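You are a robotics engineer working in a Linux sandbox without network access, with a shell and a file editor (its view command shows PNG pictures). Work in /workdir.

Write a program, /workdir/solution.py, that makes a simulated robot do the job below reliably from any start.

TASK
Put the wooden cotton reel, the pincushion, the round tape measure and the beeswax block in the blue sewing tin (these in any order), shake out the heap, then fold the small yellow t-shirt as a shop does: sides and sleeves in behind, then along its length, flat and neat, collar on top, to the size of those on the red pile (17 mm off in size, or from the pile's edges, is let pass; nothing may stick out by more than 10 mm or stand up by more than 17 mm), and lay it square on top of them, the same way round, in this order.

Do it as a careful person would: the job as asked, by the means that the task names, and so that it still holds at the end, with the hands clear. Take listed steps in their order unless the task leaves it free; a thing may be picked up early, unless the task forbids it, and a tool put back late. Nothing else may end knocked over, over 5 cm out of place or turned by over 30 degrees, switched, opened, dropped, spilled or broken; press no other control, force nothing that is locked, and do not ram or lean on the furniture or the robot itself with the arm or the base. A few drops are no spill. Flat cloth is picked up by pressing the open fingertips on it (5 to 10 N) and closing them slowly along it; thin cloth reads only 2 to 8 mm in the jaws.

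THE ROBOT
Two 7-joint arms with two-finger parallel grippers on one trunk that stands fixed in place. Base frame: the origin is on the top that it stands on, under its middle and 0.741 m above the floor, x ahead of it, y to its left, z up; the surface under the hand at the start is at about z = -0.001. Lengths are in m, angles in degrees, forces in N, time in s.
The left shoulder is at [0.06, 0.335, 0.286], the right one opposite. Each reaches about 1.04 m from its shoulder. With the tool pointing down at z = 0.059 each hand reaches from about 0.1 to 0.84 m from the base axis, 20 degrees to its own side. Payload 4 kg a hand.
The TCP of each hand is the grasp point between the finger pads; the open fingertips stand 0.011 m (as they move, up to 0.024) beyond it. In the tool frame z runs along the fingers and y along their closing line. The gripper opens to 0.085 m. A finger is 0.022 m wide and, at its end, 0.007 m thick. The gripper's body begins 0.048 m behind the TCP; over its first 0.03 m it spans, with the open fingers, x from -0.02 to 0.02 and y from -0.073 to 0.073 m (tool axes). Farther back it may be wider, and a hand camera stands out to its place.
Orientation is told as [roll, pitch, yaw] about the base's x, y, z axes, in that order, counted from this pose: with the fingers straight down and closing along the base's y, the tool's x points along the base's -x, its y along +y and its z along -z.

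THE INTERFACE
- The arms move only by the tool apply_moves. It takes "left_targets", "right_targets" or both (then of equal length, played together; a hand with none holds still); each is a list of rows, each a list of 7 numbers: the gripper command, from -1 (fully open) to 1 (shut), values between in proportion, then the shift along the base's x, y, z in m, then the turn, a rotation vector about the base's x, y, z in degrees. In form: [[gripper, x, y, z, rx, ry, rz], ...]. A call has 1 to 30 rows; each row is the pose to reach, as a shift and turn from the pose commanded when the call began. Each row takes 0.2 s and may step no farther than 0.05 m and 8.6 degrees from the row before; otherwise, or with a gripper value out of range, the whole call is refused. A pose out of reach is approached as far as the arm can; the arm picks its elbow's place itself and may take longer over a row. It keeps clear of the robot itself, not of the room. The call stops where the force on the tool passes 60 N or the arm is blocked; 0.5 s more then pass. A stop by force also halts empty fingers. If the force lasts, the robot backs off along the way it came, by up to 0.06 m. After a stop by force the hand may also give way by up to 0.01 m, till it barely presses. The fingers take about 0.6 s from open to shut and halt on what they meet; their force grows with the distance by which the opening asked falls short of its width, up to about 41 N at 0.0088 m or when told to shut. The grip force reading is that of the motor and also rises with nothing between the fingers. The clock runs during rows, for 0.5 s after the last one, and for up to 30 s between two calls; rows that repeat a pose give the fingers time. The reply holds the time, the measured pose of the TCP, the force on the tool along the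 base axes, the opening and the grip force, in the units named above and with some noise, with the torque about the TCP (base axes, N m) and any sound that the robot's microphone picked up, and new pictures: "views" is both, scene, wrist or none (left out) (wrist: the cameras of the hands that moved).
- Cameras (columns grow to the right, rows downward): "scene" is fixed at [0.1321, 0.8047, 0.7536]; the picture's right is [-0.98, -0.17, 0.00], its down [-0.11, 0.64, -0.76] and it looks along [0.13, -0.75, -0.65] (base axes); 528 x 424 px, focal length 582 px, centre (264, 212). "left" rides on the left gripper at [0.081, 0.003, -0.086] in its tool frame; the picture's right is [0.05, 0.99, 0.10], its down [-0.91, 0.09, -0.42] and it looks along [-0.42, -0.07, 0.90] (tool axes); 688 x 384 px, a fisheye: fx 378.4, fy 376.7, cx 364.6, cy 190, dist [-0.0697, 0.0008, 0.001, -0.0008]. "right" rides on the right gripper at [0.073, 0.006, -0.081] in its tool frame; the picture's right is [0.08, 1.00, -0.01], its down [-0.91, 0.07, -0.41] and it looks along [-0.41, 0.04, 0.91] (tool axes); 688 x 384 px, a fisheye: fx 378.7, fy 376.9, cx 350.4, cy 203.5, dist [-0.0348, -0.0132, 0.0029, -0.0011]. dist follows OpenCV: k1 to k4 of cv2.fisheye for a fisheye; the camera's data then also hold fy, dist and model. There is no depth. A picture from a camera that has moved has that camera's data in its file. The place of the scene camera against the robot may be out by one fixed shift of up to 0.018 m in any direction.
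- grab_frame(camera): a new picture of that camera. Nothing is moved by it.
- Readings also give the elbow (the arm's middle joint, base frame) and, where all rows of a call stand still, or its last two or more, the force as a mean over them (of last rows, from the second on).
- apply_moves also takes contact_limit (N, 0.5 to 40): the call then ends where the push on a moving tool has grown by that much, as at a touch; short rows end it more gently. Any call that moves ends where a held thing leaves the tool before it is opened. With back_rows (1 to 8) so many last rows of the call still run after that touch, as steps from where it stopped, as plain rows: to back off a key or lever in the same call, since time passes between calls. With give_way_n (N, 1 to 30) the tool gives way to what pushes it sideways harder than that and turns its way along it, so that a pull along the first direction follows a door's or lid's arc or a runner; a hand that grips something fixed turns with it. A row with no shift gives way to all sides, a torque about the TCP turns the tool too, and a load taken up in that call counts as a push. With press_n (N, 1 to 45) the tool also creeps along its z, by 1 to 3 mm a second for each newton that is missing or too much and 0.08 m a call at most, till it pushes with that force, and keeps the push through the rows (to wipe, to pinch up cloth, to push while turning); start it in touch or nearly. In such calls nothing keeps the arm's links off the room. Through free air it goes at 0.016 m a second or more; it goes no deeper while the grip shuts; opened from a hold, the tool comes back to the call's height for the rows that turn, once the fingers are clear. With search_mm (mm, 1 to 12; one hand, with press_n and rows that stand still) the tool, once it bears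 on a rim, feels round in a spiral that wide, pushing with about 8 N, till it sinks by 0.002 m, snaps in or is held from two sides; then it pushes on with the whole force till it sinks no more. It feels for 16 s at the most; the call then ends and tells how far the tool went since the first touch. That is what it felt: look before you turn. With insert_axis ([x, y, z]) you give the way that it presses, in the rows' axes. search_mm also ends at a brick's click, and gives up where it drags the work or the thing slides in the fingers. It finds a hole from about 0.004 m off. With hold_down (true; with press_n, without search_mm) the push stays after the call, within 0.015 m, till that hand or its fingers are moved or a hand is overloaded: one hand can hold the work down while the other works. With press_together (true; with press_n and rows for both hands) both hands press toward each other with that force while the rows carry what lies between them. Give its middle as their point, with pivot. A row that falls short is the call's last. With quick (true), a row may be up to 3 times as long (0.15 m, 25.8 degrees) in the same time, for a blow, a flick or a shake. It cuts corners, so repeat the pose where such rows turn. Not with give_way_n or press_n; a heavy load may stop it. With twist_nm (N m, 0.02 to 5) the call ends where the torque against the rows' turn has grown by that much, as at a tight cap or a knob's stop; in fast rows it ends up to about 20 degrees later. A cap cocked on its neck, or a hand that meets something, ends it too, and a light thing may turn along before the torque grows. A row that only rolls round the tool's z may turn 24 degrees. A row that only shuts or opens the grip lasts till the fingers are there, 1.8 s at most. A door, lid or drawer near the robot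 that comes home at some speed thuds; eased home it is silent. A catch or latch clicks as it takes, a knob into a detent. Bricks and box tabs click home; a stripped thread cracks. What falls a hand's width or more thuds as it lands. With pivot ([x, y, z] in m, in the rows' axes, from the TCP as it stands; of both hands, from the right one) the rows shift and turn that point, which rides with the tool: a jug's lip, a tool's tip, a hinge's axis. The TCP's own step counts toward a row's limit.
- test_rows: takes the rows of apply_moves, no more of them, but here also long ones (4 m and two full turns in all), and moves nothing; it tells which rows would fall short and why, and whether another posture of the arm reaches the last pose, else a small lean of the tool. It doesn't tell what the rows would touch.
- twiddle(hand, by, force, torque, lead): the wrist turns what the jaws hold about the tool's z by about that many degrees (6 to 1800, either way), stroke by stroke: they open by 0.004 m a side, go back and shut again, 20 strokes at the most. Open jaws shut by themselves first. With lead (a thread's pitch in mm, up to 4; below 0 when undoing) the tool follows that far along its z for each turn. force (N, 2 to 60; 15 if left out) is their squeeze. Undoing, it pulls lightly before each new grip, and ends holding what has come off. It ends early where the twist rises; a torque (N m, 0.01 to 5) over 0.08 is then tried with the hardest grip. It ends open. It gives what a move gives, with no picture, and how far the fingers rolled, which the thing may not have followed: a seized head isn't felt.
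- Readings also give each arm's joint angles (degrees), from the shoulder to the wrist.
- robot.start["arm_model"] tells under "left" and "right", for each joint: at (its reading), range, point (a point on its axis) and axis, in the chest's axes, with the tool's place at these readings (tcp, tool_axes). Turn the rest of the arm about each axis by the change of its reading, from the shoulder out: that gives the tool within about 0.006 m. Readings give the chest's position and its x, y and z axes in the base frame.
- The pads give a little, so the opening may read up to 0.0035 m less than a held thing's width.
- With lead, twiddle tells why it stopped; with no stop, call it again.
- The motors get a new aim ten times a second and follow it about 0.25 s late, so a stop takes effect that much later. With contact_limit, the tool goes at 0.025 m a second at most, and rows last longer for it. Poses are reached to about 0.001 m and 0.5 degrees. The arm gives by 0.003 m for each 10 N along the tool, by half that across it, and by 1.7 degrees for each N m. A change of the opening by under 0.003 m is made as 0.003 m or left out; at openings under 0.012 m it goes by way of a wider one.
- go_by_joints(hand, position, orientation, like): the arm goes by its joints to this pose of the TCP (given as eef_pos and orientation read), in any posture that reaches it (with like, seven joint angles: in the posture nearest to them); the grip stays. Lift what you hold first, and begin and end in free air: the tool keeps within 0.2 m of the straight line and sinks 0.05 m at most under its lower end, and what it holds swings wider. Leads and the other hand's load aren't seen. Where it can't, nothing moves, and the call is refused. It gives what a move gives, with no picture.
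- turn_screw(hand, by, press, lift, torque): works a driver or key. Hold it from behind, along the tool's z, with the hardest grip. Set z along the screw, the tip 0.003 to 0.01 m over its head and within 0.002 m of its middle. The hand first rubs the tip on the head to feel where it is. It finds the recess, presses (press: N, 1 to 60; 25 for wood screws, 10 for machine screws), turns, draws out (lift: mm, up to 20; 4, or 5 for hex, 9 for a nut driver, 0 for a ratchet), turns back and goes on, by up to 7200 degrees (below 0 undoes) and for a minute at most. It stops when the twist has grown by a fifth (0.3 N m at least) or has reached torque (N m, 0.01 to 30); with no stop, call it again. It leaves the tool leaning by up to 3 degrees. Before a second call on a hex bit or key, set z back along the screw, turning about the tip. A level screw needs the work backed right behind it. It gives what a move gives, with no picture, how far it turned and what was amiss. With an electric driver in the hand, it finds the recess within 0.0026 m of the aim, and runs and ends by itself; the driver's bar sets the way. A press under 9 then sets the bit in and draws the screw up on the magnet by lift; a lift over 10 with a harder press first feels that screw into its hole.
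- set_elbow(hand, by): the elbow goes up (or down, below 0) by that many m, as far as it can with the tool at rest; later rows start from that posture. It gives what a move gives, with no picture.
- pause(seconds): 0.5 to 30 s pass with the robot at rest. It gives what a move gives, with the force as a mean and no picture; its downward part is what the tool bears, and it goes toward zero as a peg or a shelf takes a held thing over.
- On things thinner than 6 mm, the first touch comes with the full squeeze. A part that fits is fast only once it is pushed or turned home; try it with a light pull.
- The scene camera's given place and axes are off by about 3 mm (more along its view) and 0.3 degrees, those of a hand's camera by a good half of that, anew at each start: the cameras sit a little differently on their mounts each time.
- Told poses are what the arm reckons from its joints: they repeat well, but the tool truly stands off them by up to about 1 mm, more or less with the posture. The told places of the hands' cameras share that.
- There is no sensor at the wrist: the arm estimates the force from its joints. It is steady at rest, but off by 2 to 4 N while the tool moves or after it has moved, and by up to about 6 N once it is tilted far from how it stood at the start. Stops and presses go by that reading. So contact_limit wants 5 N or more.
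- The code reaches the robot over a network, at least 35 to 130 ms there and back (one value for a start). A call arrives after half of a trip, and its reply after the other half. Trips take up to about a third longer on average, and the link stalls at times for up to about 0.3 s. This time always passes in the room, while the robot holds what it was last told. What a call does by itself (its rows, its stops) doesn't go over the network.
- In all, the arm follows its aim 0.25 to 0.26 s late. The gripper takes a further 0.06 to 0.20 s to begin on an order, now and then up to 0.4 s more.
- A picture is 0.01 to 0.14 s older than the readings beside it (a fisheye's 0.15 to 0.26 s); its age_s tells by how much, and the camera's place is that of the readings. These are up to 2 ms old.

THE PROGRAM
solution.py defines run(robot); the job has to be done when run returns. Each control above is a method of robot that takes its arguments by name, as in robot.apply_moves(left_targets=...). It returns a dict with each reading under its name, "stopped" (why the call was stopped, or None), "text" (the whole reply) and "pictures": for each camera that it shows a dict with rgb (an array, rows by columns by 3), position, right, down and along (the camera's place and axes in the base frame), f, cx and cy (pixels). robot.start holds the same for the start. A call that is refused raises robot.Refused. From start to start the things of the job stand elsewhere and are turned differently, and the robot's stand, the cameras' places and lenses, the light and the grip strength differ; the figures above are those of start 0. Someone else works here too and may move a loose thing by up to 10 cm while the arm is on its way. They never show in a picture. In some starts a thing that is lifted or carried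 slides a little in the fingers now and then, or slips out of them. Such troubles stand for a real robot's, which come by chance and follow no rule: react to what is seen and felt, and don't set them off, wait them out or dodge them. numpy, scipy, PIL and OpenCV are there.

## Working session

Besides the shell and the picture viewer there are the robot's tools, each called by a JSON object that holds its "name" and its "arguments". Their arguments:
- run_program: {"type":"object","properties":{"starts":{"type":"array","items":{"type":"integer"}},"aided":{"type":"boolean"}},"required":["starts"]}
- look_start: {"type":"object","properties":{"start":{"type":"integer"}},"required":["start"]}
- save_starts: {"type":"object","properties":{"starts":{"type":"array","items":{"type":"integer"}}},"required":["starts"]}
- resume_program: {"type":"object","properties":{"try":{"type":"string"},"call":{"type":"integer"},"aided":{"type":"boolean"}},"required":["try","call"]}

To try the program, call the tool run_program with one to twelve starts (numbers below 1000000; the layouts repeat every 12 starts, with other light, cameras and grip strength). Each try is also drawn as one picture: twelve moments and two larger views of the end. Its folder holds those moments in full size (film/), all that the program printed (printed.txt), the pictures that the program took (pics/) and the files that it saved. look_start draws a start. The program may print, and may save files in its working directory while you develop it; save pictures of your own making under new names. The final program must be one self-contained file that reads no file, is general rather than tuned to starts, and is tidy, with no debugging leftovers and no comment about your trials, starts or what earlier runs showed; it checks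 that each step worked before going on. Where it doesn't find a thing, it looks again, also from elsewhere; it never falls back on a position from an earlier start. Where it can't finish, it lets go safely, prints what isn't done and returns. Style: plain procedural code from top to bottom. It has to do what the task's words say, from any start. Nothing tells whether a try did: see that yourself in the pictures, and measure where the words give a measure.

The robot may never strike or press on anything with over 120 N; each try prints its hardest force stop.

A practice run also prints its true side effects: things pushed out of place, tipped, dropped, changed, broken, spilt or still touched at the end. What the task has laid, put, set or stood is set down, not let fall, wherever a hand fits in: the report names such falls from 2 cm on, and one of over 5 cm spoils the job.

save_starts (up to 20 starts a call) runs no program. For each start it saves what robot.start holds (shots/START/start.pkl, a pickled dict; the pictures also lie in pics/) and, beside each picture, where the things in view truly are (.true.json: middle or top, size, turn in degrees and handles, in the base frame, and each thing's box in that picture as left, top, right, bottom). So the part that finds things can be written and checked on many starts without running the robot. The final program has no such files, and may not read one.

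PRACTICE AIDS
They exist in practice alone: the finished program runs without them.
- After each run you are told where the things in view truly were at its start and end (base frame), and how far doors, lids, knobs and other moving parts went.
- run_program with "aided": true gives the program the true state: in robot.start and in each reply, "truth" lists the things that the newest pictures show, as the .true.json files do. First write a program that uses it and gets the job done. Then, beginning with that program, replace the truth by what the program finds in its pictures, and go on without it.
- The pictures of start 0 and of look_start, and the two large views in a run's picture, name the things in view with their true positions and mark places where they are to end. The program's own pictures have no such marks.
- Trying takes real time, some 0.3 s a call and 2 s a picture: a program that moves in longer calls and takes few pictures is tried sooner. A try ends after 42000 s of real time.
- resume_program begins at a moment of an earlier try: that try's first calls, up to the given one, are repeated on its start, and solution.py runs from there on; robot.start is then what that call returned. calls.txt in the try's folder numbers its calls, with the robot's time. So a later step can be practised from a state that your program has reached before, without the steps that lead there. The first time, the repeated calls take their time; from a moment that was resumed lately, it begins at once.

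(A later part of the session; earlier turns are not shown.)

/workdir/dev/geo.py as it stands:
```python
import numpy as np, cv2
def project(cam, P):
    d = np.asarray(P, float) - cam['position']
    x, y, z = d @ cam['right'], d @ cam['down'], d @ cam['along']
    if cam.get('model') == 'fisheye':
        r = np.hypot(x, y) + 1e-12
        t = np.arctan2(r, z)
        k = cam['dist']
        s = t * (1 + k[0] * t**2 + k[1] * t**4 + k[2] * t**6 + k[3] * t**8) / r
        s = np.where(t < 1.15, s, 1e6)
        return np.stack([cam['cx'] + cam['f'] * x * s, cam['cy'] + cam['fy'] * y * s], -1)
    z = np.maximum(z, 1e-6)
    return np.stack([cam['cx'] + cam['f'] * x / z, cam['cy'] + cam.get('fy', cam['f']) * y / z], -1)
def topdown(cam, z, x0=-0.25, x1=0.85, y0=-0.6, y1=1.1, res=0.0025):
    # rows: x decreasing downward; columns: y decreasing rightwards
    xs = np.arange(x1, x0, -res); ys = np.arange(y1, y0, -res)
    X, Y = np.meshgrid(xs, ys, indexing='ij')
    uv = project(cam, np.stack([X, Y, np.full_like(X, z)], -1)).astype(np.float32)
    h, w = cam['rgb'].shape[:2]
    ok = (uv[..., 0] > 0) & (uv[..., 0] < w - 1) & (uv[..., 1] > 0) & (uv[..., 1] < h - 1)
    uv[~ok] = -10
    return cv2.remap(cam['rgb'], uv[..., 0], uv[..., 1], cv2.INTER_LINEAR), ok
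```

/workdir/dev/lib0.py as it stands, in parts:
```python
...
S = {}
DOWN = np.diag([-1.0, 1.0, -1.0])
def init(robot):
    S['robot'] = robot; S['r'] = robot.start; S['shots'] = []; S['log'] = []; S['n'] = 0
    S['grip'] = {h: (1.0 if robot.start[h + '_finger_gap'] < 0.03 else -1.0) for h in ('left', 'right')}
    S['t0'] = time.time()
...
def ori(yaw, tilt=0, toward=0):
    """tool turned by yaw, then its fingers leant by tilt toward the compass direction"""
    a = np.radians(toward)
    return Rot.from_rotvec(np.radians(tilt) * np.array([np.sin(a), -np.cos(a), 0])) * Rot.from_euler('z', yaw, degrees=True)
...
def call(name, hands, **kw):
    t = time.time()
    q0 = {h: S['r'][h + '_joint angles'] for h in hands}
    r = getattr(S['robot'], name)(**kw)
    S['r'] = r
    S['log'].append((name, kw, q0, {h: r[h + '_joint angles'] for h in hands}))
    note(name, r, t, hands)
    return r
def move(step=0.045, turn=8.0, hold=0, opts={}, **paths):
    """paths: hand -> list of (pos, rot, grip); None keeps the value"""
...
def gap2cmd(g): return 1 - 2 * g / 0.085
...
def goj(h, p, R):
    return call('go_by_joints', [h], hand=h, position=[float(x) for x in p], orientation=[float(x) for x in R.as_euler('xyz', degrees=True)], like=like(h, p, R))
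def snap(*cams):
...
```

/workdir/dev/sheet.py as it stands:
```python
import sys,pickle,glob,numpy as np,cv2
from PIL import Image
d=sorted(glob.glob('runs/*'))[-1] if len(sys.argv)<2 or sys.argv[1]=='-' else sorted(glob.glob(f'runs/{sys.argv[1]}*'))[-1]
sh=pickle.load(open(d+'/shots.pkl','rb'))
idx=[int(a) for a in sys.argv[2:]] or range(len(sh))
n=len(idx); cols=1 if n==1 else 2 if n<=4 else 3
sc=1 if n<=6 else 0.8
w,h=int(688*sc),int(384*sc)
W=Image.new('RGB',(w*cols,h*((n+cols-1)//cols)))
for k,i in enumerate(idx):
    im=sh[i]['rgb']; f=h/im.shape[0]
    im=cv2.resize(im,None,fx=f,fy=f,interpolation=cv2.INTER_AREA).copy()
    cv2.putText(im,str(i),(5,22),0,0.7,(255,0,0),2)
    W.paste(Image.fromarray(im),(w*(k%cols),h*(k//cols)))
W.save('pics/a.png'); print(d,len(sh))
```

{"name": "run_program", "arguments": {"starts": [8], "aided": true}}

```text
start 8: the program ran to its end; ended at 28 s after 12 calls; force stops 0; side effects: mended tee is still touched; picture: runs/005_start8/film.png
truly, at the start (base frame, m): wooden cotton reel middle [0.518, -0.006, 0.032], turned -38.0 degrees; blue sewing tin inside top [0.421, -0.092, 0.015], turned 76.0 degrees; pincushion middle [0.519, 0.073, 0.031], turned 48.0 degrees; round tape measure middle [0.454, 0.085, 0.02], turned 134.0 degrees; beeswax block middle [0.406, 0.021, 0.021], turned -32.0 degrees; small yellow t-shirt middle [0.178, -0.023, 0.032], its own corners (two of the hem, then the upper outer ends) [[0.179, -0.104, 0.001], [0.174, -0.031, 0.001], [0.283, 0.022, 0.001], [0.098, -0.076, 0.001]], the middle of its top edge [0.205, 0.061, 0.006], 21% lying open; blue sewing tin middle [0.421, -0.092, 0.029], turned 76.0 degrees; mending board middle [0.451, -0.027, 0.006], turned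 -110.0 degrees; folded red t-shirt middle [0.273, 0.348, 0.031], turned -115.0 degrees; folded red t-shirt middle [0.271, 0.339, 0.01], turned -117.0 degrees; dark willow basket middle [0.268, -0.4, 0.038], turned -14.0 degrees
truly, at the end (base frame, m): wooden cotton reel middle [0.518, -0.006, 0.032], turned -38.0 degrees; blue sewing tin inside top [0.421, -0.092, 0.015], turned 76.0 degrees; pincushion middle [0.519, 0.073, 0.031], turned 48.0 degrees; round tape measure middle [0.454, 0.085, 0.02], turned 134.0 degrees; beeswax block middle [0.406, 0.021, 0.021], turned -32.0 degrees; small yellow t-shirt middle [0.418, 0.136, 0.514], its own corners (two of the hem, then the upper outer ends) [[0.493, 0.124, 0.483], [0.445, 0.117, 0.508], [0.336, 0.165, 0.345], [0.494, 0.102, 0.425]], the middle of its top edge [0.441, 0.158, 0.408], 12% lying open; blue sewing tin middle [0.421, -0.092, 0.029], turned 76.0 degrees; dark willow basket middle [0.268, -0.4, 0.038], turned -14.0 degrees; mending board middle [0.451, -0.027, 0.006], turned -110.0 degrees
[1] go_by_joints real 4.2 t 6.2 | r [0.4202, -0.2498, 0.4] gap 0.0853 F [-0.2, 0.5, 1.6] q [45, -9, 33, 99, -1, 69, 39]
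[2] go_by_joints real 5.3 t 13.6 | l [0.1999, -0.0002, 0.2997] gap 0.0853 F [2.5, 2.4, 1.4] q [64, 8, -4, 99, 0, 73, 2]
[3] snap#0 left real 1.0 
[4] snap#1 right real 0.7 [{'centre': [0.178, -0.023, 0.032], 'top_z': 0.111, 'own_corners': [[0.179, -0.104, 0.001], [0.174, -0.031, 0.001], [0.283, 0.022, 0.001], [0.098, -0.076, 0.001]], 'lies_open': 0.21, 'neck': [0.205, 0.061, 0.006]}]
[5] apply_moves real 3.8 t 15.4 | l [0.1748, -0.0394, 0.08] gap 0.0853 F [1.5, 2.9, 0.8] q [70, 30, -3, 115, 2, 35, -5]
[6] apply_moves real 55.0 t 21.8 | l [0.1747, -0.0397, 0.0804] gap 0.0073 F [2.8, 1.7, 0.5] q [70, 30, -3, 116, 2, 34, -5]
[7] snap#2 left real 2.0 [{'centre': [0.175, -0.025, 0.03], 'top_z': 0.113, 'own_corners': [[0.178, -0.105, 0.001], [0.174, -0.031, 0.001], [0.283, 0.022, 0.001], [0.098, -0.076, 0.001]], 'lies_open': 0.21, 'neck': [0.205, 0.062, 0.006]}]
[8] apply_moves real 44.4 t 26.3 | l [0.4003, 0.1501, 0.6197] gap 0.0073 F [-2.3, 1.4, 0.2] q [49, -13, 14, 72, 6, 80, -2]
[9] apply_moves real 17.9 t 28.1 | r [0.421, -0.2505, 0.378] gap 0.0853 F [-1.9, 0.0, -0.6] q [75, -25, 80, 114, -27, 57, 81]
     the right upper arm leant on something, up to 31 N
     stopped in row 7 (right hand): the arm was blocked (upper arm on something outside); the commanded pose is now the measured one
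[10] snap#3 scene real 1.6 
[11] snap#4 left real 1.7 
[12] snap#5 right real 1.7 [{'centre': [0.418, 0.136, 0.514], 'top_z': 0.645, 'own_corners': [[0.493, 0.124, 0.483], [0.445, 0.117, 0.508], [0.337, 0.165, 0.345], [0.494, 0.101, 0.425]], 'lies_open': 0.12, 'neck': [0.441, 0.158, 0.408]}]
real total 139
```

```bash
cd /workdir && python3 dev/sheet.py
```

```text
runs/005_start8 6
```

View /workdir/pics/a.png

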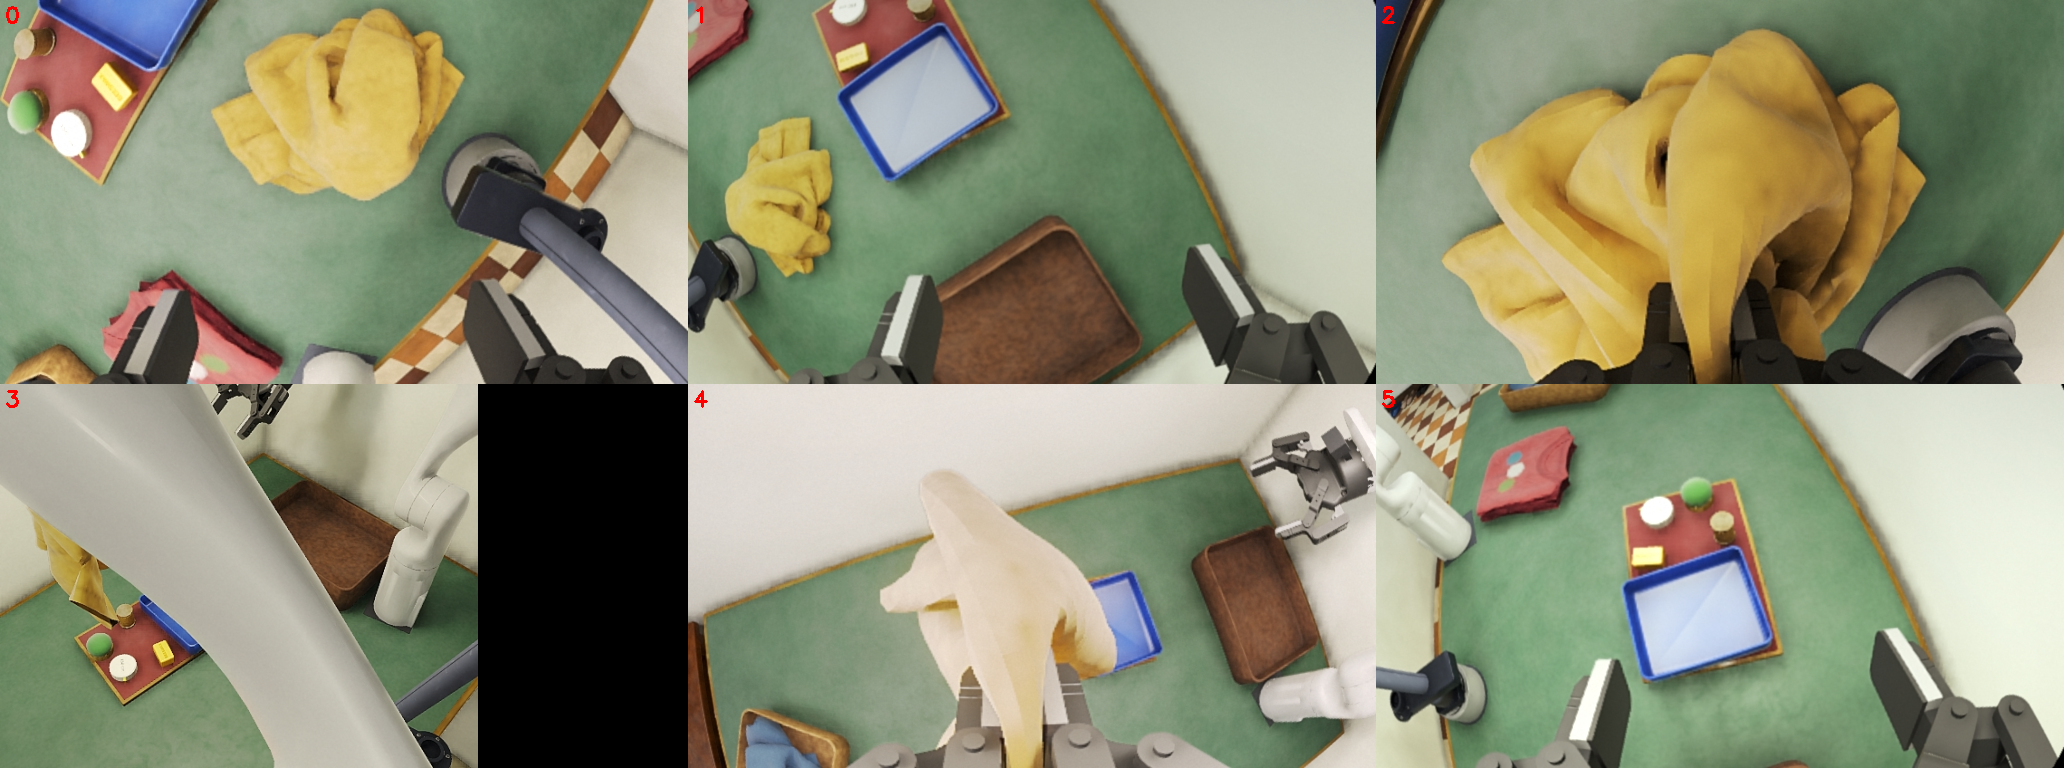

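```bash
cd /workdir && which gcc g++ cc clang rustc; pip list 2>/dev/null | head -40; cat > dev/e.py <<'EOF'
def main():
    move(left=[([0.33, 0.22, 0.42], ori(40)), ([0.25, 0.12, 0.50], ori(90))], right=[([0.38, -0.2, 0.42], ori(-40)), ([0.33, -0.2, 0.5], ori(-90))])
    snap('left', 'right', 'scene')
    move(left=(None, ori(180)), right=(None, ori(-179.9)))
    snap('left', 'right')
    move(left=(None, ori(270)), right=(None, ori(-270)))
    snap('left', 'right')
    move(left=(None, ori(170)))
    move(left=(None, ori(0.1)))
    snap('left')
EOF
cat dev/lib0.py dev/e.py > solution.py; sed -i 's/S.get(.verbose., True)/False/; s/^        print(f"\[{S\[.n.\]}\] snap.*$/        pass/' solution.py
```

```text
which: no gcc in (/usr/local/sbin:/usr/local/bin:/usr/sbin:/usr/bin:/sbin:/bin)
which: no g++ in (/usr/local/sbin:/usr/local/bin:/usr/sbin:/usr/bin:/sbin:/bin)
which: no cc in (/usr/local/sbin:/usr/local/bin:/usr/sbin:/usr/bin:/sbin:/bin)
which: no clang in (/usr/local/sbin:/usr/local/bin:/usr/sbin:/usr/bin:/sbin:/bin)
which: no rustc in (/usr/local/sbin:/usr/local/bin:/usr/sbin:/usr/bin:/sbin:/bin)
```

{"name": "run_program", "arguments": {"starts": [7,11,9,2], "aided": true}}

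```text
start 7: the program ran to its end; ended at 18 s after 13 calls; force stops 0; side effects: none; picture: runs/006_start7/film.png
truly, at the start (base frame, m): wooden cotton reel middle [0.332, 0.143, 0.026], turned 35.0 degrees; blue sewing tin inside top [0.395, 0.043, 0.009], turned 142.0 degrees; pincushion middle [0.247, 0.173, 0.025], turned 81.0 degrees; round tape measure middle [0.21, 0.102, 0.014], turned 67.0 degrees; beeswax block middle [0.285, 0.079, 0.015], turned -70.0 degrees; small yellow t-shirt middle [0.171, -0.161, 0.026], its own corners (two of the hem, then the upper outer ends) [[0.237, -0.208, -0.004], [0.174, -0.169, -0.004], [0.196, -0.05, -0.005], [0.167, -0.257, -0.005]], the middle of its top edge [0.117, -0.091, 0.0], 21% lying open; blue sewing tin middle [0.395, 0.043, 0.023], turned 142.0 degrees; dark willow basket middle [0.517, -0.305, 0.032], turned 36.0 degrees; mending board middle [0.33, 0.077, 0.0], turned -33.0 degrees
truly, at the end (base frame, m): wooden cotton reel middle [0.332, 0.143, 0.026], turned 35.0 degrees; blue sewing tin inside top [0.395, 0.043, 0.009], turned 142.0 degrees; pincushion middle [0.247, 0.173, 0.025], turned 81.0 degrees; round tape measure middle [0.21, 0.102, 0.014], turned 67.0 degrees; beeswax block middle [0.285, 0.079, 0.015], turned -70.0 degrees; small yellow t-shirt middle [0.171, -0.161, 0.026], its own corners (two of the hem, then the upper outer ends) [[0.237, -0.208, -0.004], [0.174, -0.169, -0.004], [0.196, -0.05, -0.005], [0.167, -0.257, -0.005]], the middle of its top edge [0.117, -0.091, 0.0], 21% lying open
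     the left forearm leant on something, up to 59 N
     stopped in row 10 (left hand): the arm was blocked (forearm on something outside); the commanded pose is now the measured one
     the left forearm leant on something, up to 28 N
     the left forearm leant on something, up to 35 N
     the left forearm leant on something, up to 36 N
     the left forearm leant on something, up to 37 N
real total 19

start 11: the program ran to its end; ended at 18 s after 13 calls; force stops 0; side effects: none; picture: runs/006_start11/film.png
truly, at the start (base frame, m): wooden cotton reel middle [0.36, 0.068, 0.026], turned -79.0 degrees; blue sewing tin inside top [0.39, -0.043, 0.009], turned -46.0 degrees; pincushion middle [0.321, 0.126, 0.025], turned -8.0 degrees; round tape measure middle [0.247, 0.062, 0.014], turned 72.0 degrees; beeswax block middle [0.304, 0.023, 0.015], turned 53.0 degrees; small yellow t-shirt middle [0.094, -0.114, 0.026], its own corners (two of the hem, then the upper outer ends) [[0.133, -0.186, -0.005], [0.094, -0.123, -0.005], [0.167, -0.026, -0.005], [0.048, -0.198, -0.005]], the middle of its top edge [0.079, -0.027, 0.0], 21% lying open; dark willow basket middle [0.471, -0.372, 0.032], turned 4.0 degrees; blue sewing tin middle [0.39, -0.043, 0.023], turned -46.0 degrees; mending board middle [0.352, 0.013, 0.0], turned -48.0 degrees
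truly, at the end (base frame, m): wooden cotton reel middle [0.36, 0.068, 0.026], turned -79.0 degrees; blue sewing tin inside top [0.39, -0.043, 0.009], turned -46.0 degrees; pincushion middle [0.321, 0.126, 0.025], turned -8.0 degrees; round tape measure middle [0.247, 0.062, 0.014], turned 72.0 degrees; beeswax block middle [0.304, 0.023, 0.015], turned 53.0 degrees; small yellow t-shirt middle [0.094, -0.114, 0.026], its own corners (two of the hem, then the upper outer ends) [[0.133, -0.186, -0.005], [0.094, -0.123, -0.005], [0.167, -0.026, -0.005], [0.048, -0.198, -0.005]], the middle of its top edge [0.079, -0.027, 0.0], 21% lying open
     the left wrist leant on something, up to 64 N
     stopped in row 10 (left hand): the arm was blocked (hand on something outside); the commanded pose is now the measured one
     the left forearm leant on something, up to 42 N
     the left forearm leant on something, up to 71 N
     stopped in row 12 (left hand): the arm was blocked (forearm on something outside); the commanded pose is now the measured one
     the left forearm leant on something, up to 27 N
real total 19

start 9: the program ran to its end; ended at 15 s after 13 calls; force stops 0; side effects: none; picture: runs/006_start9/film.png
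truly, at the start (base frame, m): wooden cotton reel middle [0.418, 0.3, 0.023], turned 77.0 degrees; blue sewing tin inside top [0.415, 0.177, 0.006], turned 111.0 degrees; pincushion middle [0.396, 0.352, 0.022], turned 87.0 degrees; round tape measure middle [0.289, 0.313, 0.011], turned -104.0 degrees; beeswax block middle [0.313, 0.256, 0.012], turned -174.0 degrees; small yellow t-shirt middle [0.102, 0.154, 0.023], its own corners (two of the hem, then the upper outer ends) [[0.108, 0.073, -0.007], [0.098, 0.146, -0.008], [0.204, 0.205, -0.008], [0.026, 0.096, -0.008]], the middle of its top edge [0.124, 0.24, -0.004], 21% lying open; blue sewing tin middle [0.415, 0.177, 0.02], turned 111.0 degrees; dark willow basket middle [0.348, -0.216, 0.029], turned -11.0 degrees; mending board middle [0.386, 0.233, -0.003], turned -65.0 degrees
truly, at the end (base frame, m): wooden cotton reel middle [0.418, 0.3, 0.023], turned 77.0 degrees; blue sewing tin inside top [0.415, 0.177, 0.006], turned 111.0 degrees; pincushion middle [0.396, 0.352, 0.022], turned 87.0 degrees; round tape measure middle [0.289, 0.313, 0.011], turned -104.0 degrees; beeswax block middle [0.313, 0.256, 0.012], turned -174.0 degrees; small yellow t-shirt middle [0.102, 0.154, 0.023], its own corners (two of the hem, then the upper outer ends) [[0.108, 0.073, -0.007], [0.098, 0.146, -0.008], [0.204, 0.205, -0.008], [0.026, 0.096, -0.008]], the middle of its top edge [0.124, 0.24, -0.004], 21% lying open; dark willow basket middle [0.348, -0.216, 0.029], turned -11.0 degrees; blue sewing tin middle [0.415, 0.177, 0.02], turned 111.0 degrees; mending board middle [0.386, 0.233, -0.003], turned -65.0 degrees
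     left hand out of reach, approached as far as the arm can: row 6 (row 6: joint 6, 7 at its end (1 is at the shoulder); short by 0.009 m and 1.0 degrees)
     left hand out of reach, approached as far as the arm can: row 1 (row 1: joint 6, 7 at its end (1 is at the shoulder); short by 0.001 m and 7.0 degrees)
     the right upper arm leant on something, up to 67 N
     stopped in row 4 (right hand): the arm was blocked (upper arm on something outside); the commanded pose is now the measured one
     left hand out of reach, approached as far as the arm can: row 3 (row 3: joint 6, 7 at its end (1 is at the shoulder); short by 0.001 m and 6.0 degrees)
     the right upper arm leant on something, up to 30 N
     the right upper arm leant on something, up to 5 N
real total 15

start 2: the program ran to its end; ended at 16 s after 13 calls; force stops 0; side effects: none; picture: runs/006_start2/film.png
truly, at the start (base frame, m): wooden cotton reel middle [0.481, 0.24, 0.025], turned 55.0 degrees; blue sewing tin inside top [0.45, 0.138, 0.008], turned -84.0 degrees; pincushion middle [0.45, 0.32, 0.024], turned -138.0 degrees; round tape measure middle [0.371, 0.301, 0.013], turned 22.0 degrees; beeswax block middle [0.368, 0.236, 0.014], turned 25.0 degrees; small yellow t-shirt middle [0.153, 0.093, 0.024], its own corners (two of the hem, then the upper outer ends) [[0.177, 0.015, -0.006], [0.151, 0.084, -0.006], [0.242, 0.165, -0.006], [0.091, 0.02, -0.006]], the middle of its top edge [0.155, 0.182, -0.002], 21% lying open; blue sewing tin middle [0.45, 0.138, 0.021], turned -84.0 degrees; mending board middle [0.439, 0.198, -0.002], turned -78.0 degrees; dark willow basket middle [0.403, -0.25, 0.03], turned -20.0 degrees; blue shorts middle [0.331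, 0.847, 0.044], its own corners (two of the hem, then the upper outer ends) [[0.353, 0.905, 0.014], [0.255, 0.852, 0.014], [0.232, 0.868, 0.038], [0.342, 0.947, 0.017]], the middle of its top edge [0.247, 0.827, 0.058], 20% lying open
truly, at the end (base frame, m): wooden cotton reel middle [0.481, 0.24, 0.025], turned 55.0 degrees; blue sewing tin inside top [0.45, 0.138, 0.008], turned -84.0 degrees; pincushion middle [0.45, 0.32, 0.024], turned -138.0 degrees; round tape measure middle [0.371, 0.301, 0.013], turned 22.0 degrees; beeswax block middle [0.368, 0.236, 0.014], turned 25.0 degrees; small yellow t-shirt middle [0.153, 0.093, 0.024], its own corners (two of the hem, then the upper outer ends) [[0.177, 0.015, -0.006], [0.151, 0.084, -0.006], [0.242, 0.165, -0.006], [0.091, 0.02, -0.006]], the middle of its top edge [0.155, 0.182, -0.002], 21% lying open; dark willow basket middle [0.403, -0.25, 0.03], turned -20.0 degrees; blue sewing tin middle [0.45, 0.138, 0.021], turned -84.0 degrees; mending board middle [0.439, 0.198, -0.002], turned -78.0 degrees
     left hand out of reach, approached as far as the arm can: row 9 (row 9: joint 6, 7 at its end (1 is at the shoulder); short by 0.01 m and 1.0 degrees)
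     left hand out of reach, approached as far as the arm can: row 1 (row 1: joint 6, 7 at its end (1 is at the shoulder); short by 0.001 m and 7.0 degrees)
     the right upper arm leant on something, up to 67 N
     stopped in row 8 (right hand): the arm was blocked (upper arm on something outside); the commanded pose is now the measured one
     left hand out of reach, approached as far as the arm can: row 7 (row 7: joint 6, 7 at its end (1 is at the shoulder); short by 0.001 m and 7.0 degrees)
real total 16
```

```bash
ls -la --time-style=full-iso /workdir/runs/*/printed.txt
```

```text
-rw-r--r-- 1 agent agent 1980 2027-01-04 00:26:25.692637034 +0000 /workdir/runs/004_start0/printed.txt
-rw-r--r-- 1 agent agent 1735 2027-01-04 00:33:05.303546791 +0000 /workdir/runs/005_start8/printed.txt
-rw-r--r-- 1 agent agent  483 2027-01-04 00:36:04.840418920 +0000 /workdir/runs/006_start11/printed.txt
-rw-r--r-- 1 agent agent  673 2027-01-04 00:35:59.696537056 +0000 /workdir/runs/006_start2/printed.txt
-rw-r--r-- 1 agent agent  410 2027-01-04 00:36:04.372204208 +0000 /workdir/runs/006_start7/printed.txt
-rw-r--r-- 1 agent agent  785 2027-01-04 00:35:59.948393761 +0000 /workdir/runs/006_start9/printed.txt
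```

```bash
cd /workdir && cat > dev/kin.py <<'EOF'
import numpy as np
from scipy.spatial.transform import Rotation as Rot
def rot(a, t):
    K = np.array([[0, -a[2], a[1]], [a[2], 0, -a[0]], [-a[1], a[0], 0]])
    return np.eye(3) + np.sin(t) * K + (1 - np.cos(t)) * K @ K
def fk(m, q):
    R = np.eye(3); t = np.array([0, 0, 0.2858]); pts = []; ax = []
    for a, p, q0, qi in zip(m['axis'], m['point'], m['at'], q):
        a = np.array(a); a = a / np.linalg.norm(a); p = np.array(p)
        pts.append(R @ p + t); ax.append(R @ a)
        Ri = rot(a, qi - np.radians(q0))
        t = t + R @ (p - Ri @ p); R = R @ Ri
    tcp = R @ np.array(m['tcp']) + t
    pts = np.array(pts); ax = np.array(ax)
    J = np.vstack([np.cross(ax, tcp - pts).T, ax.T])
    return tcp, R @ np.array(m['tool_axes']).T, pts, J
def swivel(m, q):
    p = fk(m, q)[2]
    s = np.array([0.06, p[0][1], 0.2858]); w = p[5] - s; w /= np.linalg.norm(w)
    e = p[3] - s; e -= w * (e @ w)
    up = np.array([0, 0, 1.]) - w * w[2]; up /= np.linalg.norm(up)
    return np.degrees(np.arctan2(e @ np.cross(up, w), e @ up))
EOF
cat > dev/fitik.py <<'EOF'
import sys; sys.path.insert(0,'dev')
from kin import *
import pickle,glob
np.set_printoptions(precision=1,suppress=True,linewidth=200)
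M=pickle.load(open('shots/0/start.pkl','rb'))['arm_model']
for i in range(12):
    s=pickle.load(open(f'shots/{i}/start.pkl','rb')); print(i,s['left_joint angles'],s['right_joint angles'])
for d in sorted(glob.glob('runs/00[56]*')):
    for name,kw,q0,q1 in pickle.load(open(d+'/log.pkl','rb')):
        if name!='apply_moves': continue
        for h in q0:
            m=M[h]; q=np.radians(q0[h]); p0,R0,_,_=fk(m,q)
            for row in kw[h+'_targets']:
                p=p0+row[1:4]; R=Rot.from_rotvec(row[4:],degrees=True).as_matrix()@R0
                for it in range(8):
                    pp,RR,_,J=fk(m,q)
                    e=np.r_[p-pp,Rot.from_matrix(R@RR.T).as_rotvec()]
                    q=q+J.T@np.linalg.solve(J@J.T+1e-5*np.eye(6),e)*(0.3 if it<5 else 1)
            ok=np.linalg.norm(fk(m,np.radians(q1[h]))[0]-p)<0.004 and Rot.from_matrix(R@fk(m,np.radians(q1[h]))[1].T).magnitude()<0.03
            if ok: print(d[-7:],h[0],len(kw[h+'_targets']),np.round(q0[h]),np.round(q1[h]),np.degrees(q).round(),'sw',round(swivel(m,np.radians(q0[h]))),round(swivel(m,np.radians(q1[h]))),round(swivel(m,q)))
EOF
python3 dev/fitik.py
cat > dev/maps1.py <<'EOF'
import sys; sys.path.insert(0,'dev')
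from geo import *
import pickle,glob
from PIL import Image
res=0.003
tiles=[]
for d in sorted(glob.glob('runs/006*')):
    sh=pickle.load(open(d+'/shots.pkl','rb'))
    ims=[]
    for c in sh:
        if c['cam']=='scene': continue
        c=dict(c); c['rgb']=c['rgb'][:240]
        im,ok=topdown(c,-0.005,y0=-0.8,y1=1.1,x0=-0.6,x1=0.9,res=res)
        im=im.astype(float); im[~ok]=np.nan; ims.append(im)
    out=np.nan_to_num(np.nanmedian(ims,0)).astype(np.uint8)
    px=lambda x,y:(int((1.1-y)/res),int((0.9-x)/res))
    for sy in(0.33,-0.33):
        cv2.circle(out,px(0.06,sy),int(0.05/res),(255,0,255),1)
        cv2.circle(out,px(0.06,sy),int(0.73/res),(255,255,0),1)
    tiles.append(out)
    print(d,{(t['name'],tuple(t['centre']),t.get('yaw')) for c in sh for t in c['truth'] if 'red' in t['name'] or 'wicker' in t['name']})
Image.fromarray(np.vstack([np.hstack(tiles[k*2:k*2+2]) for k in range(2)])).save('pics/a.png')
EOF
python3 dev/maps1.py 2>/dev/null
```

```text
0 [3.3, 11.0, 33.1, 98.9, -6.3, 71.9, -148.8] [46.7, 20.6, 0.2, 71.7, 0.0, 87.6, 133.5]
1 [4.9, 18.8, 39.5, 82.9, -11.9, 82.6, -145.4] [44.3, 17.3, 0.5, 74.5, -0.2, 88.2, 136.2]
2 [-1.1, 26.8, 41.8, 76.9, -17.5, 82.9, -138.1] [52.0, 28.5, 0.6, 78.2, -0.3, 73.3, 128.7]
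3 [19.2, 14.5, 46.7, 81.5, -10.6, 88.4, -153.2] [53.8, 24.0, 6.6, 68.2, -2.4, 87.9, 132.4]
4 [42.9, 34.4, -0.6, 43.9, 0.3, 101.6, 136.7] [-6.2, 5.2, 28.6, 93.0, -2.6, 82.4, -145.0]
5 [90.7, -26.5, 56.4, 99.5, 21.8, 95.4, 144.9] [36.9, 17.5, -7.8, 87.9, 2.5, 74.8, 135.0]
6 [11.2, 22.8, 35.1, 85.3, -13.3, 76.1, -155.0] [23.4, 25.3, -16.4, 79.9, 7.2, 75.8, 139.9]
7 [-6.0, 8.3, -27.7, 89.9, 3.9, 82.7, 158.1] [16.2, 21.8, -21.8, 79.6, 8.0, 80.2, 142.0]
8 [-29.4, 24.8, -74.3, 89.3, 24.0, 84.1, 134.0] [-17.8, 28.1, -50.0, 84.1, 21.7, 77.8, 146.6]
9 [-3.9, 1.8, 19.2, 97.5, -0.6, 80.9, -156.8] [46.8, 22.6, -0.3, 82.7, 0.1, 74.6, 132.8]
10 [111.6, -39.8, 74.1, 100.2, 38.0, 92.0, 139.7] [37.0, 16.5, -7.5, 83.8, 2.2, 79.9, 135.5]
11 [-38.9, 34.1, -91.7, 96.1, 34.2, 85.9, 124.1] [-25.7, 30.0, -63.3, 80.8, 26.7, 85.2, 143.4]
_start8 l 5 [64.  8. -4. 99.  0. 73.  2.] [ 70.  30.  -3. 115.   2.  35.  -5.] [ 70.  30.  -4. 115.   3.  34.  -6.] sw 2 3 3
_start8 l 5 [ 70.  30.  -3. 115.   2.  35.  -5.] [ 70.  30.  -3. 116.   2.  34.  -5.] [ 70.  30.  -3. 115.   2.  35.  -5.] sw 3 3 3
_start8 l 19 [ 70.  30.  -3. 116.   2.  34.  -5.] [ 49. -13.  14.  72.   6.  80.  -2.] [ 49. -13.  15.  72.   6.  81.  -3.] sw 3 11 12
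start11 l 16 [ -68.   10. -108.   84.    9.  100.   82.] [ -94.    6. -126.   86.    5.   98.  -32.] [ -93.    6. -126.   86.    5.   98.  -32.] sw 15 6 6
start11 r 16 [-26.   6. -56.  77.   5. 100.  94.] [-14.   5. -42.  77.   3. 100. -27.] [-17.   5. -44.  77.   3.  99. -27.] sw -9 -6 -6
start11 l 12 [-100.    6. -130.   86.    4.   98. -113.] [ -85.    8. -121.   86.    7.   98.  -25.] [ -85.    8. -121.   86.    7.   98.  -25.] sw 5 11 11
start11 l 22 [ -85.    8. -121.   86.    7.   98.  -25.] [ -42.   32. -119.   86.   29.  108.  108.] [ -33.   39. -125.   86.   35.  114.   97.] sw 11 58 73
_start2 l 5 [  80.   45.  133.   91.  -36.  117. -175.] [  90.   35.  126.   91.  -30.  109. -149.] [  90.   36.  126.   91.  -30.  109. -149.] sw -84 -65 -65
_start7 l 16 [ -4.  -3. -29.  85.  -2.  99.  98.] [ -8.  -4. -33.  85.  -2.  98. -25.] [-11.  -4. -36.  86.  -3.  98. -24.] sw -2 -3 -4
_start7 r 16 [ 10.   3. -14.  78.   1.  99. 100.] [ 14.   3.  -9.  78.   1.  99. -23.] [ 15.   3.  -9.  78.   1.  99. -23.] sw -3 -2 -2
_start7 l 12 [ -8.  -4. -33.  85.  -2.  98. -25.] [ -14.   -4.  -37.   86.   -3.   98. -114.] [ -15.   -4.  -39.   85.   -3.   98. -114.] sw -3 -4 -5
_start7 r 12 [ 14.   3.  -9.  78.   1.  99. -23.] [  17.    3.   -6.   78.    1.   99. -113.] [  17.    3.   -6.   78.    0.   99. -113.] sw -2 -2 -2
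_start7 l 13 [ -14.   -4.  -37.   86.   -3.   98. -114.] [ -5.  -4. -30.  86.  -2.  98. -16.] [ -7.  -4. -31.  86.  -2.  98. -15.] sw -4 -3 -3
_start7 l 22 [ -5.  -4. -30.  86.  -2.  98. -16.] [  7.  -4. -20.  86.  -1.  99. 153.] [  5.  -4. -21.  86.  -1.  98. 153.] sw -3 -1 -2
_start9 l 5 [  81.   45.  133.   91.  -35.  117. -175.] [  91.   35.  126.   91.  -29.  109. -149.] [  91.   35.  126.   91.  -30.  109. -149.] sw -84 -65 -65
runs/006_start11 set()
runs/006_start2 set()
runs/006_start7 set()
runs/006_start9 set()
```

View /workdir/pics/a.png

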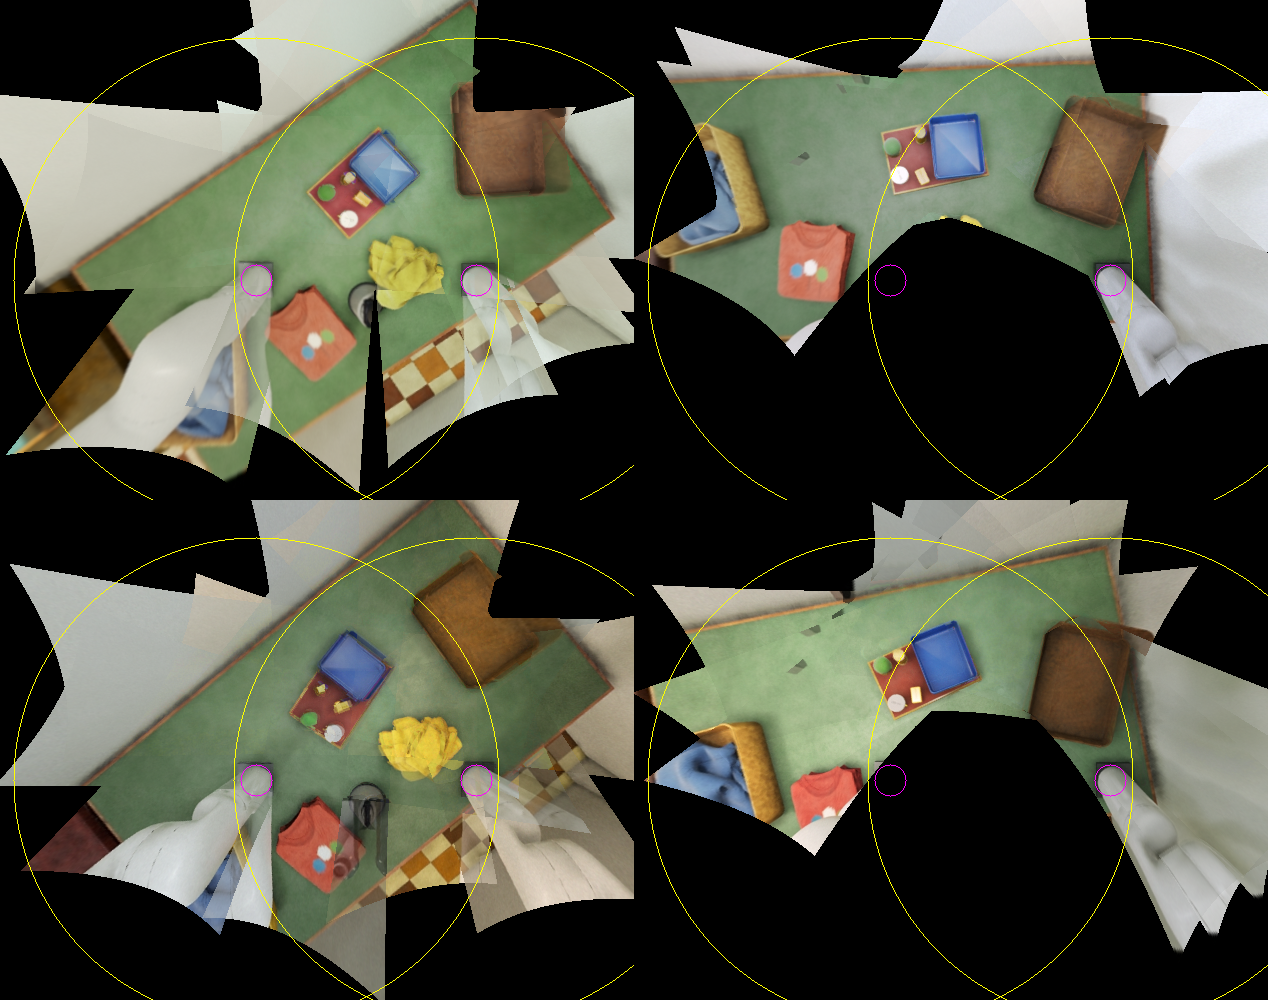

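```bash
cd /workdir && cat > dev/v.py <<'EOF'
import sys; sys.path.insert(0,'dev')
from geo import *
import pickle
from PIL import Image
sh=pickle.load(open('runs/005_start8/shots.pkl','rb'))
c=sh[0]; res=0.0005
im,ok=topdown(c,0.003,x0=0.02,x1=0.34,y0=-0.18,y1=0.14,res=res)
t=[x for x in c['truth'] if 'yellow' in x['name']][0]
for k,p in enumerate(t['own_corners']+[t['neck']]):
    q=(int((0.14-p[1])/res),int((0.34-p[0])/res)); cv2.circle(im,q,4,(255,0,0),-1); cv2.putText(im,str(k),q,0,0.7,(255,0,0),2)
Image.fromarray(im).save('pics/a.png')
EOF
python3 dev/v.py
```

```text
(no output)
```

View /workdir/pics/a.png

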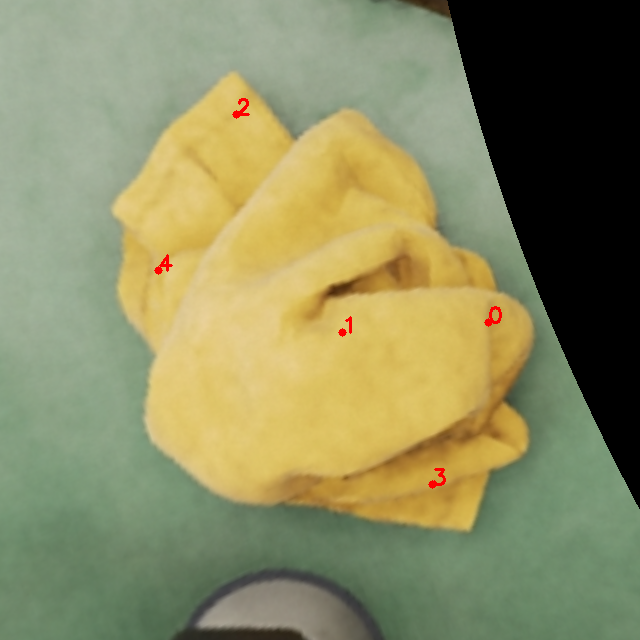

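{"name": "save_starts", "arguments": {"starts": [20,32,44,56,68,80,92,104,116,128,140]}}

```text
shots/20: start.pkl, pics/000_scene.true.json, pics/000_right.true.json, pics/000_left.true.json
shots/32: start.pkl, pics/000_scene.true.json, pics/000_right.true.json, pics/000_left.true.json
shots/44: start.pkl, pics/000_scene.true.json, pics/000_right.true.json, pics/000_left.true.json
shots/56: start.pkl, pics/000_scene.true.json, pics/000_right.true.json, pics/000_left.true.json
shots/68: start.pkl, pics/000_scene.true.json, pics/000_right.true.json, pics/000_left.true.json
shots/80: start.pkl, pics/000_scene.true.json, pics/000_right.true.json, pics/000_left.true.json
shots/92: start.pkl, pics/000_scene.true.json, pics/000_right.true.json, pics/000_left.true.json
shots/104: start.pkl, pics/000_scene.true.json, pics/000_right.true.json, pics/000_left.true.json
shots/116: start.pkl, pics/000_scene.true.json, pics/000_right.true.json, pics/000_left.true.json
shots/128: start.pkl, pics/000_scene.true.json, pics/000_right.true.json, pics/000_left.true.json
shots/140: start.pkl, pics/000_scene.true.json, pics/000_right.true.json, pics/000_left.true.json
```

```bash
cd /workdir && cat >> dev/lib0.py <<'EOF'
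def shirt(shot=None):
    for s in S['shots'][::-1][:3]:
        for x in s['truth'] or []:
            if 'yellow' in x['name']: return x
def pinch(h, xy, zt, R, gap=0.04, force=7):
    ax = (R.as_matrix() @ DOWN)[:, 2]
    tip = np.array([xy[0], xy[1], zt + 0.012])
    move(**{h: [(tip - ax * 0.021 + [0, 0, 0.08], R, gap2cmd(gap)), (tip - ax * 0.021,)]})
    g = S['grip'][h]
    rows = [[g, 0, 0, 0, 0, 0, 0]] * 5 + [[g + (1 - g) * k / 6, 0, 0, 0, 0, 0, 0] for k in range(1, 7)]
    S['grip'][h] = 1.0
    return call('apply_moves', [h], **{h + '_targets': rows}, press_n=force)
EOF
cat > dev/mk.py <<'EOF'
import sys,pickle,glob
keys={}
for f in glob.glob('shots/*/start.pkl'):
    s=pickle.load(open(f,'rb')); n=int(f.split('/')[1])
    import json
    zt=[t['foot_top_z'][0] for c in ('scene','left','right') for t in json.load(open(f'shots/{n}/pics/000_{c}.true.json'))['things'] if t['name']=='mending board'][0]
    keys[tuple(s['left_eef_pos'][:2])]=(n,zt)
src=''.join(open(f).read() for f in sys.argv[1:])
src+=f"\nKEYS={keys!r}\ndef which():\n    p=np.array(S['robot'].start['left_eef_pos'][:2]); return KEYS[min(KEYS,key=lambda k:np.abs(p-k).sum())]\n"
open('solution.py','w').write(src); compile(src,'s','exec')
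EOF
sed -i 's/^def init(robot):/import builtins\ndef print(*a):\n    builtins.print(*a, file=open("out.txt", "a"))\ndef init(robot):/' dev/lib0.py
cat > dev/e.py <<'EOF'
def main():
    n, zt = which()
    goj('right', [0.40, -0.22, 0.35], ori(-150, 10, 30))
    goj('left', [0.30, 0.08, 0.30], ori(135))
    if n == 8:
        pinch('left', [0.285, 0.022], zt, ori(90))
        move(left=[([0.30, 0.04, 0.06],), ([0.33, 0.14, 0.10],)])
        snap('left')
        c = shirt()['own_corners'][3]
        pinch('right', c[:2], zt, ori(-90))
        move(left=[([0.33, 0.14, 0.3],), ([0.42, 0.20, 0.58], ori(180, 30, 0))], right=[([0.2, -0.08, 0.3],), ([0.42, -0.20, 0.58], ori(-179, 30, 0))], hold=2)
        snap('scene')
        for w in (0.23, 0.25, 0.265, 0.28):
            r = move(left=([0.42, w, 0.58],), right=([0.42, -w, 0.58],), hold=2)
            if r['right_ft_force'][1] - r['left_ft_force'][1] > 12: break
        snap('left', 'right', 'scene')
    elif n == 20:
        pinch('left', [0.285, 0.022], zt, ori(90))
        move(left=[([0.3, 0.05, 0.4], ori(130)), ([0.40, 0.18, 0.80], ori(155, 60, -25))], hold=3)
        move(right=([0.30, 0.0, 0.22], ori(-124, 90, 56)))
        snap('scene', 'right')
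        c = np.array(min(shirt()['own_corners'], key=lambda p: p[2]))
        d = np.array([np.cos(np.radians(56)), np.sin(np.radians(56)), 0])
        move(right=[(c - 0.08 * d,), (c,)])
        move(right=(None, None, 1))
        snap('scene', 'right')
        move(left=([0.42, 0.25, 0.55], ori(155, 50, -25)), right=([0.42, -0.20, 0.55], ori(-155, 50, 25)), hold=2)
        snap('left', 'right', 'scene')
    elif n == 32:
        pinch('left', [0.285, 0.022], zt, ori(90))
        move(left=[([0.27, 0.02, 0.4], ori(120)), ([0.22, -0.04, 0.68], ori(115, 35, -65))], hold=2)
        move(left=[([0.25, 0.02, 0.45], ori(120, 10, -60)), ([0.45, 0.22, 0.15], ori(130)), ([0.66, 0.36, 0.04], ori(130))])
        move(left=[(None, None, 0), ([0.66, 0.36, 0.15],), ([0.42, 0.20, 0.50], ori(130))])
        snap('scene', 'right', 'left')
    else:
        snap('left')
        T = {t['name']: t for t in S['shots'][-1]['truth']}
        b = T['mending board']; a = np.radians(b['yaw'] + 90); d = np.array([np.cos(a), np.sin(a), 0])
        p = np.array(b['centre']) - d * 0.12; p[2] = zt + 0.028
        move(left=[(p + [0, 0, 0.15], ori(b['yaw'] + 270), 1), (p,)])
        move(left=(p + d * 0.06,), step=0.01, opts=dict(contact_limit=20))
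        move(left=[(p,), (p + [0, 0, 0.3],)])
        snap('left')
        print([t for t in S['shots'][-1]['truth'] if t['name'] in ('mending board', 'blue sewing tin')])
EOF
python3 dev/mk.py dev/lib0.py dev/e.py
```

```text
(no output)
```

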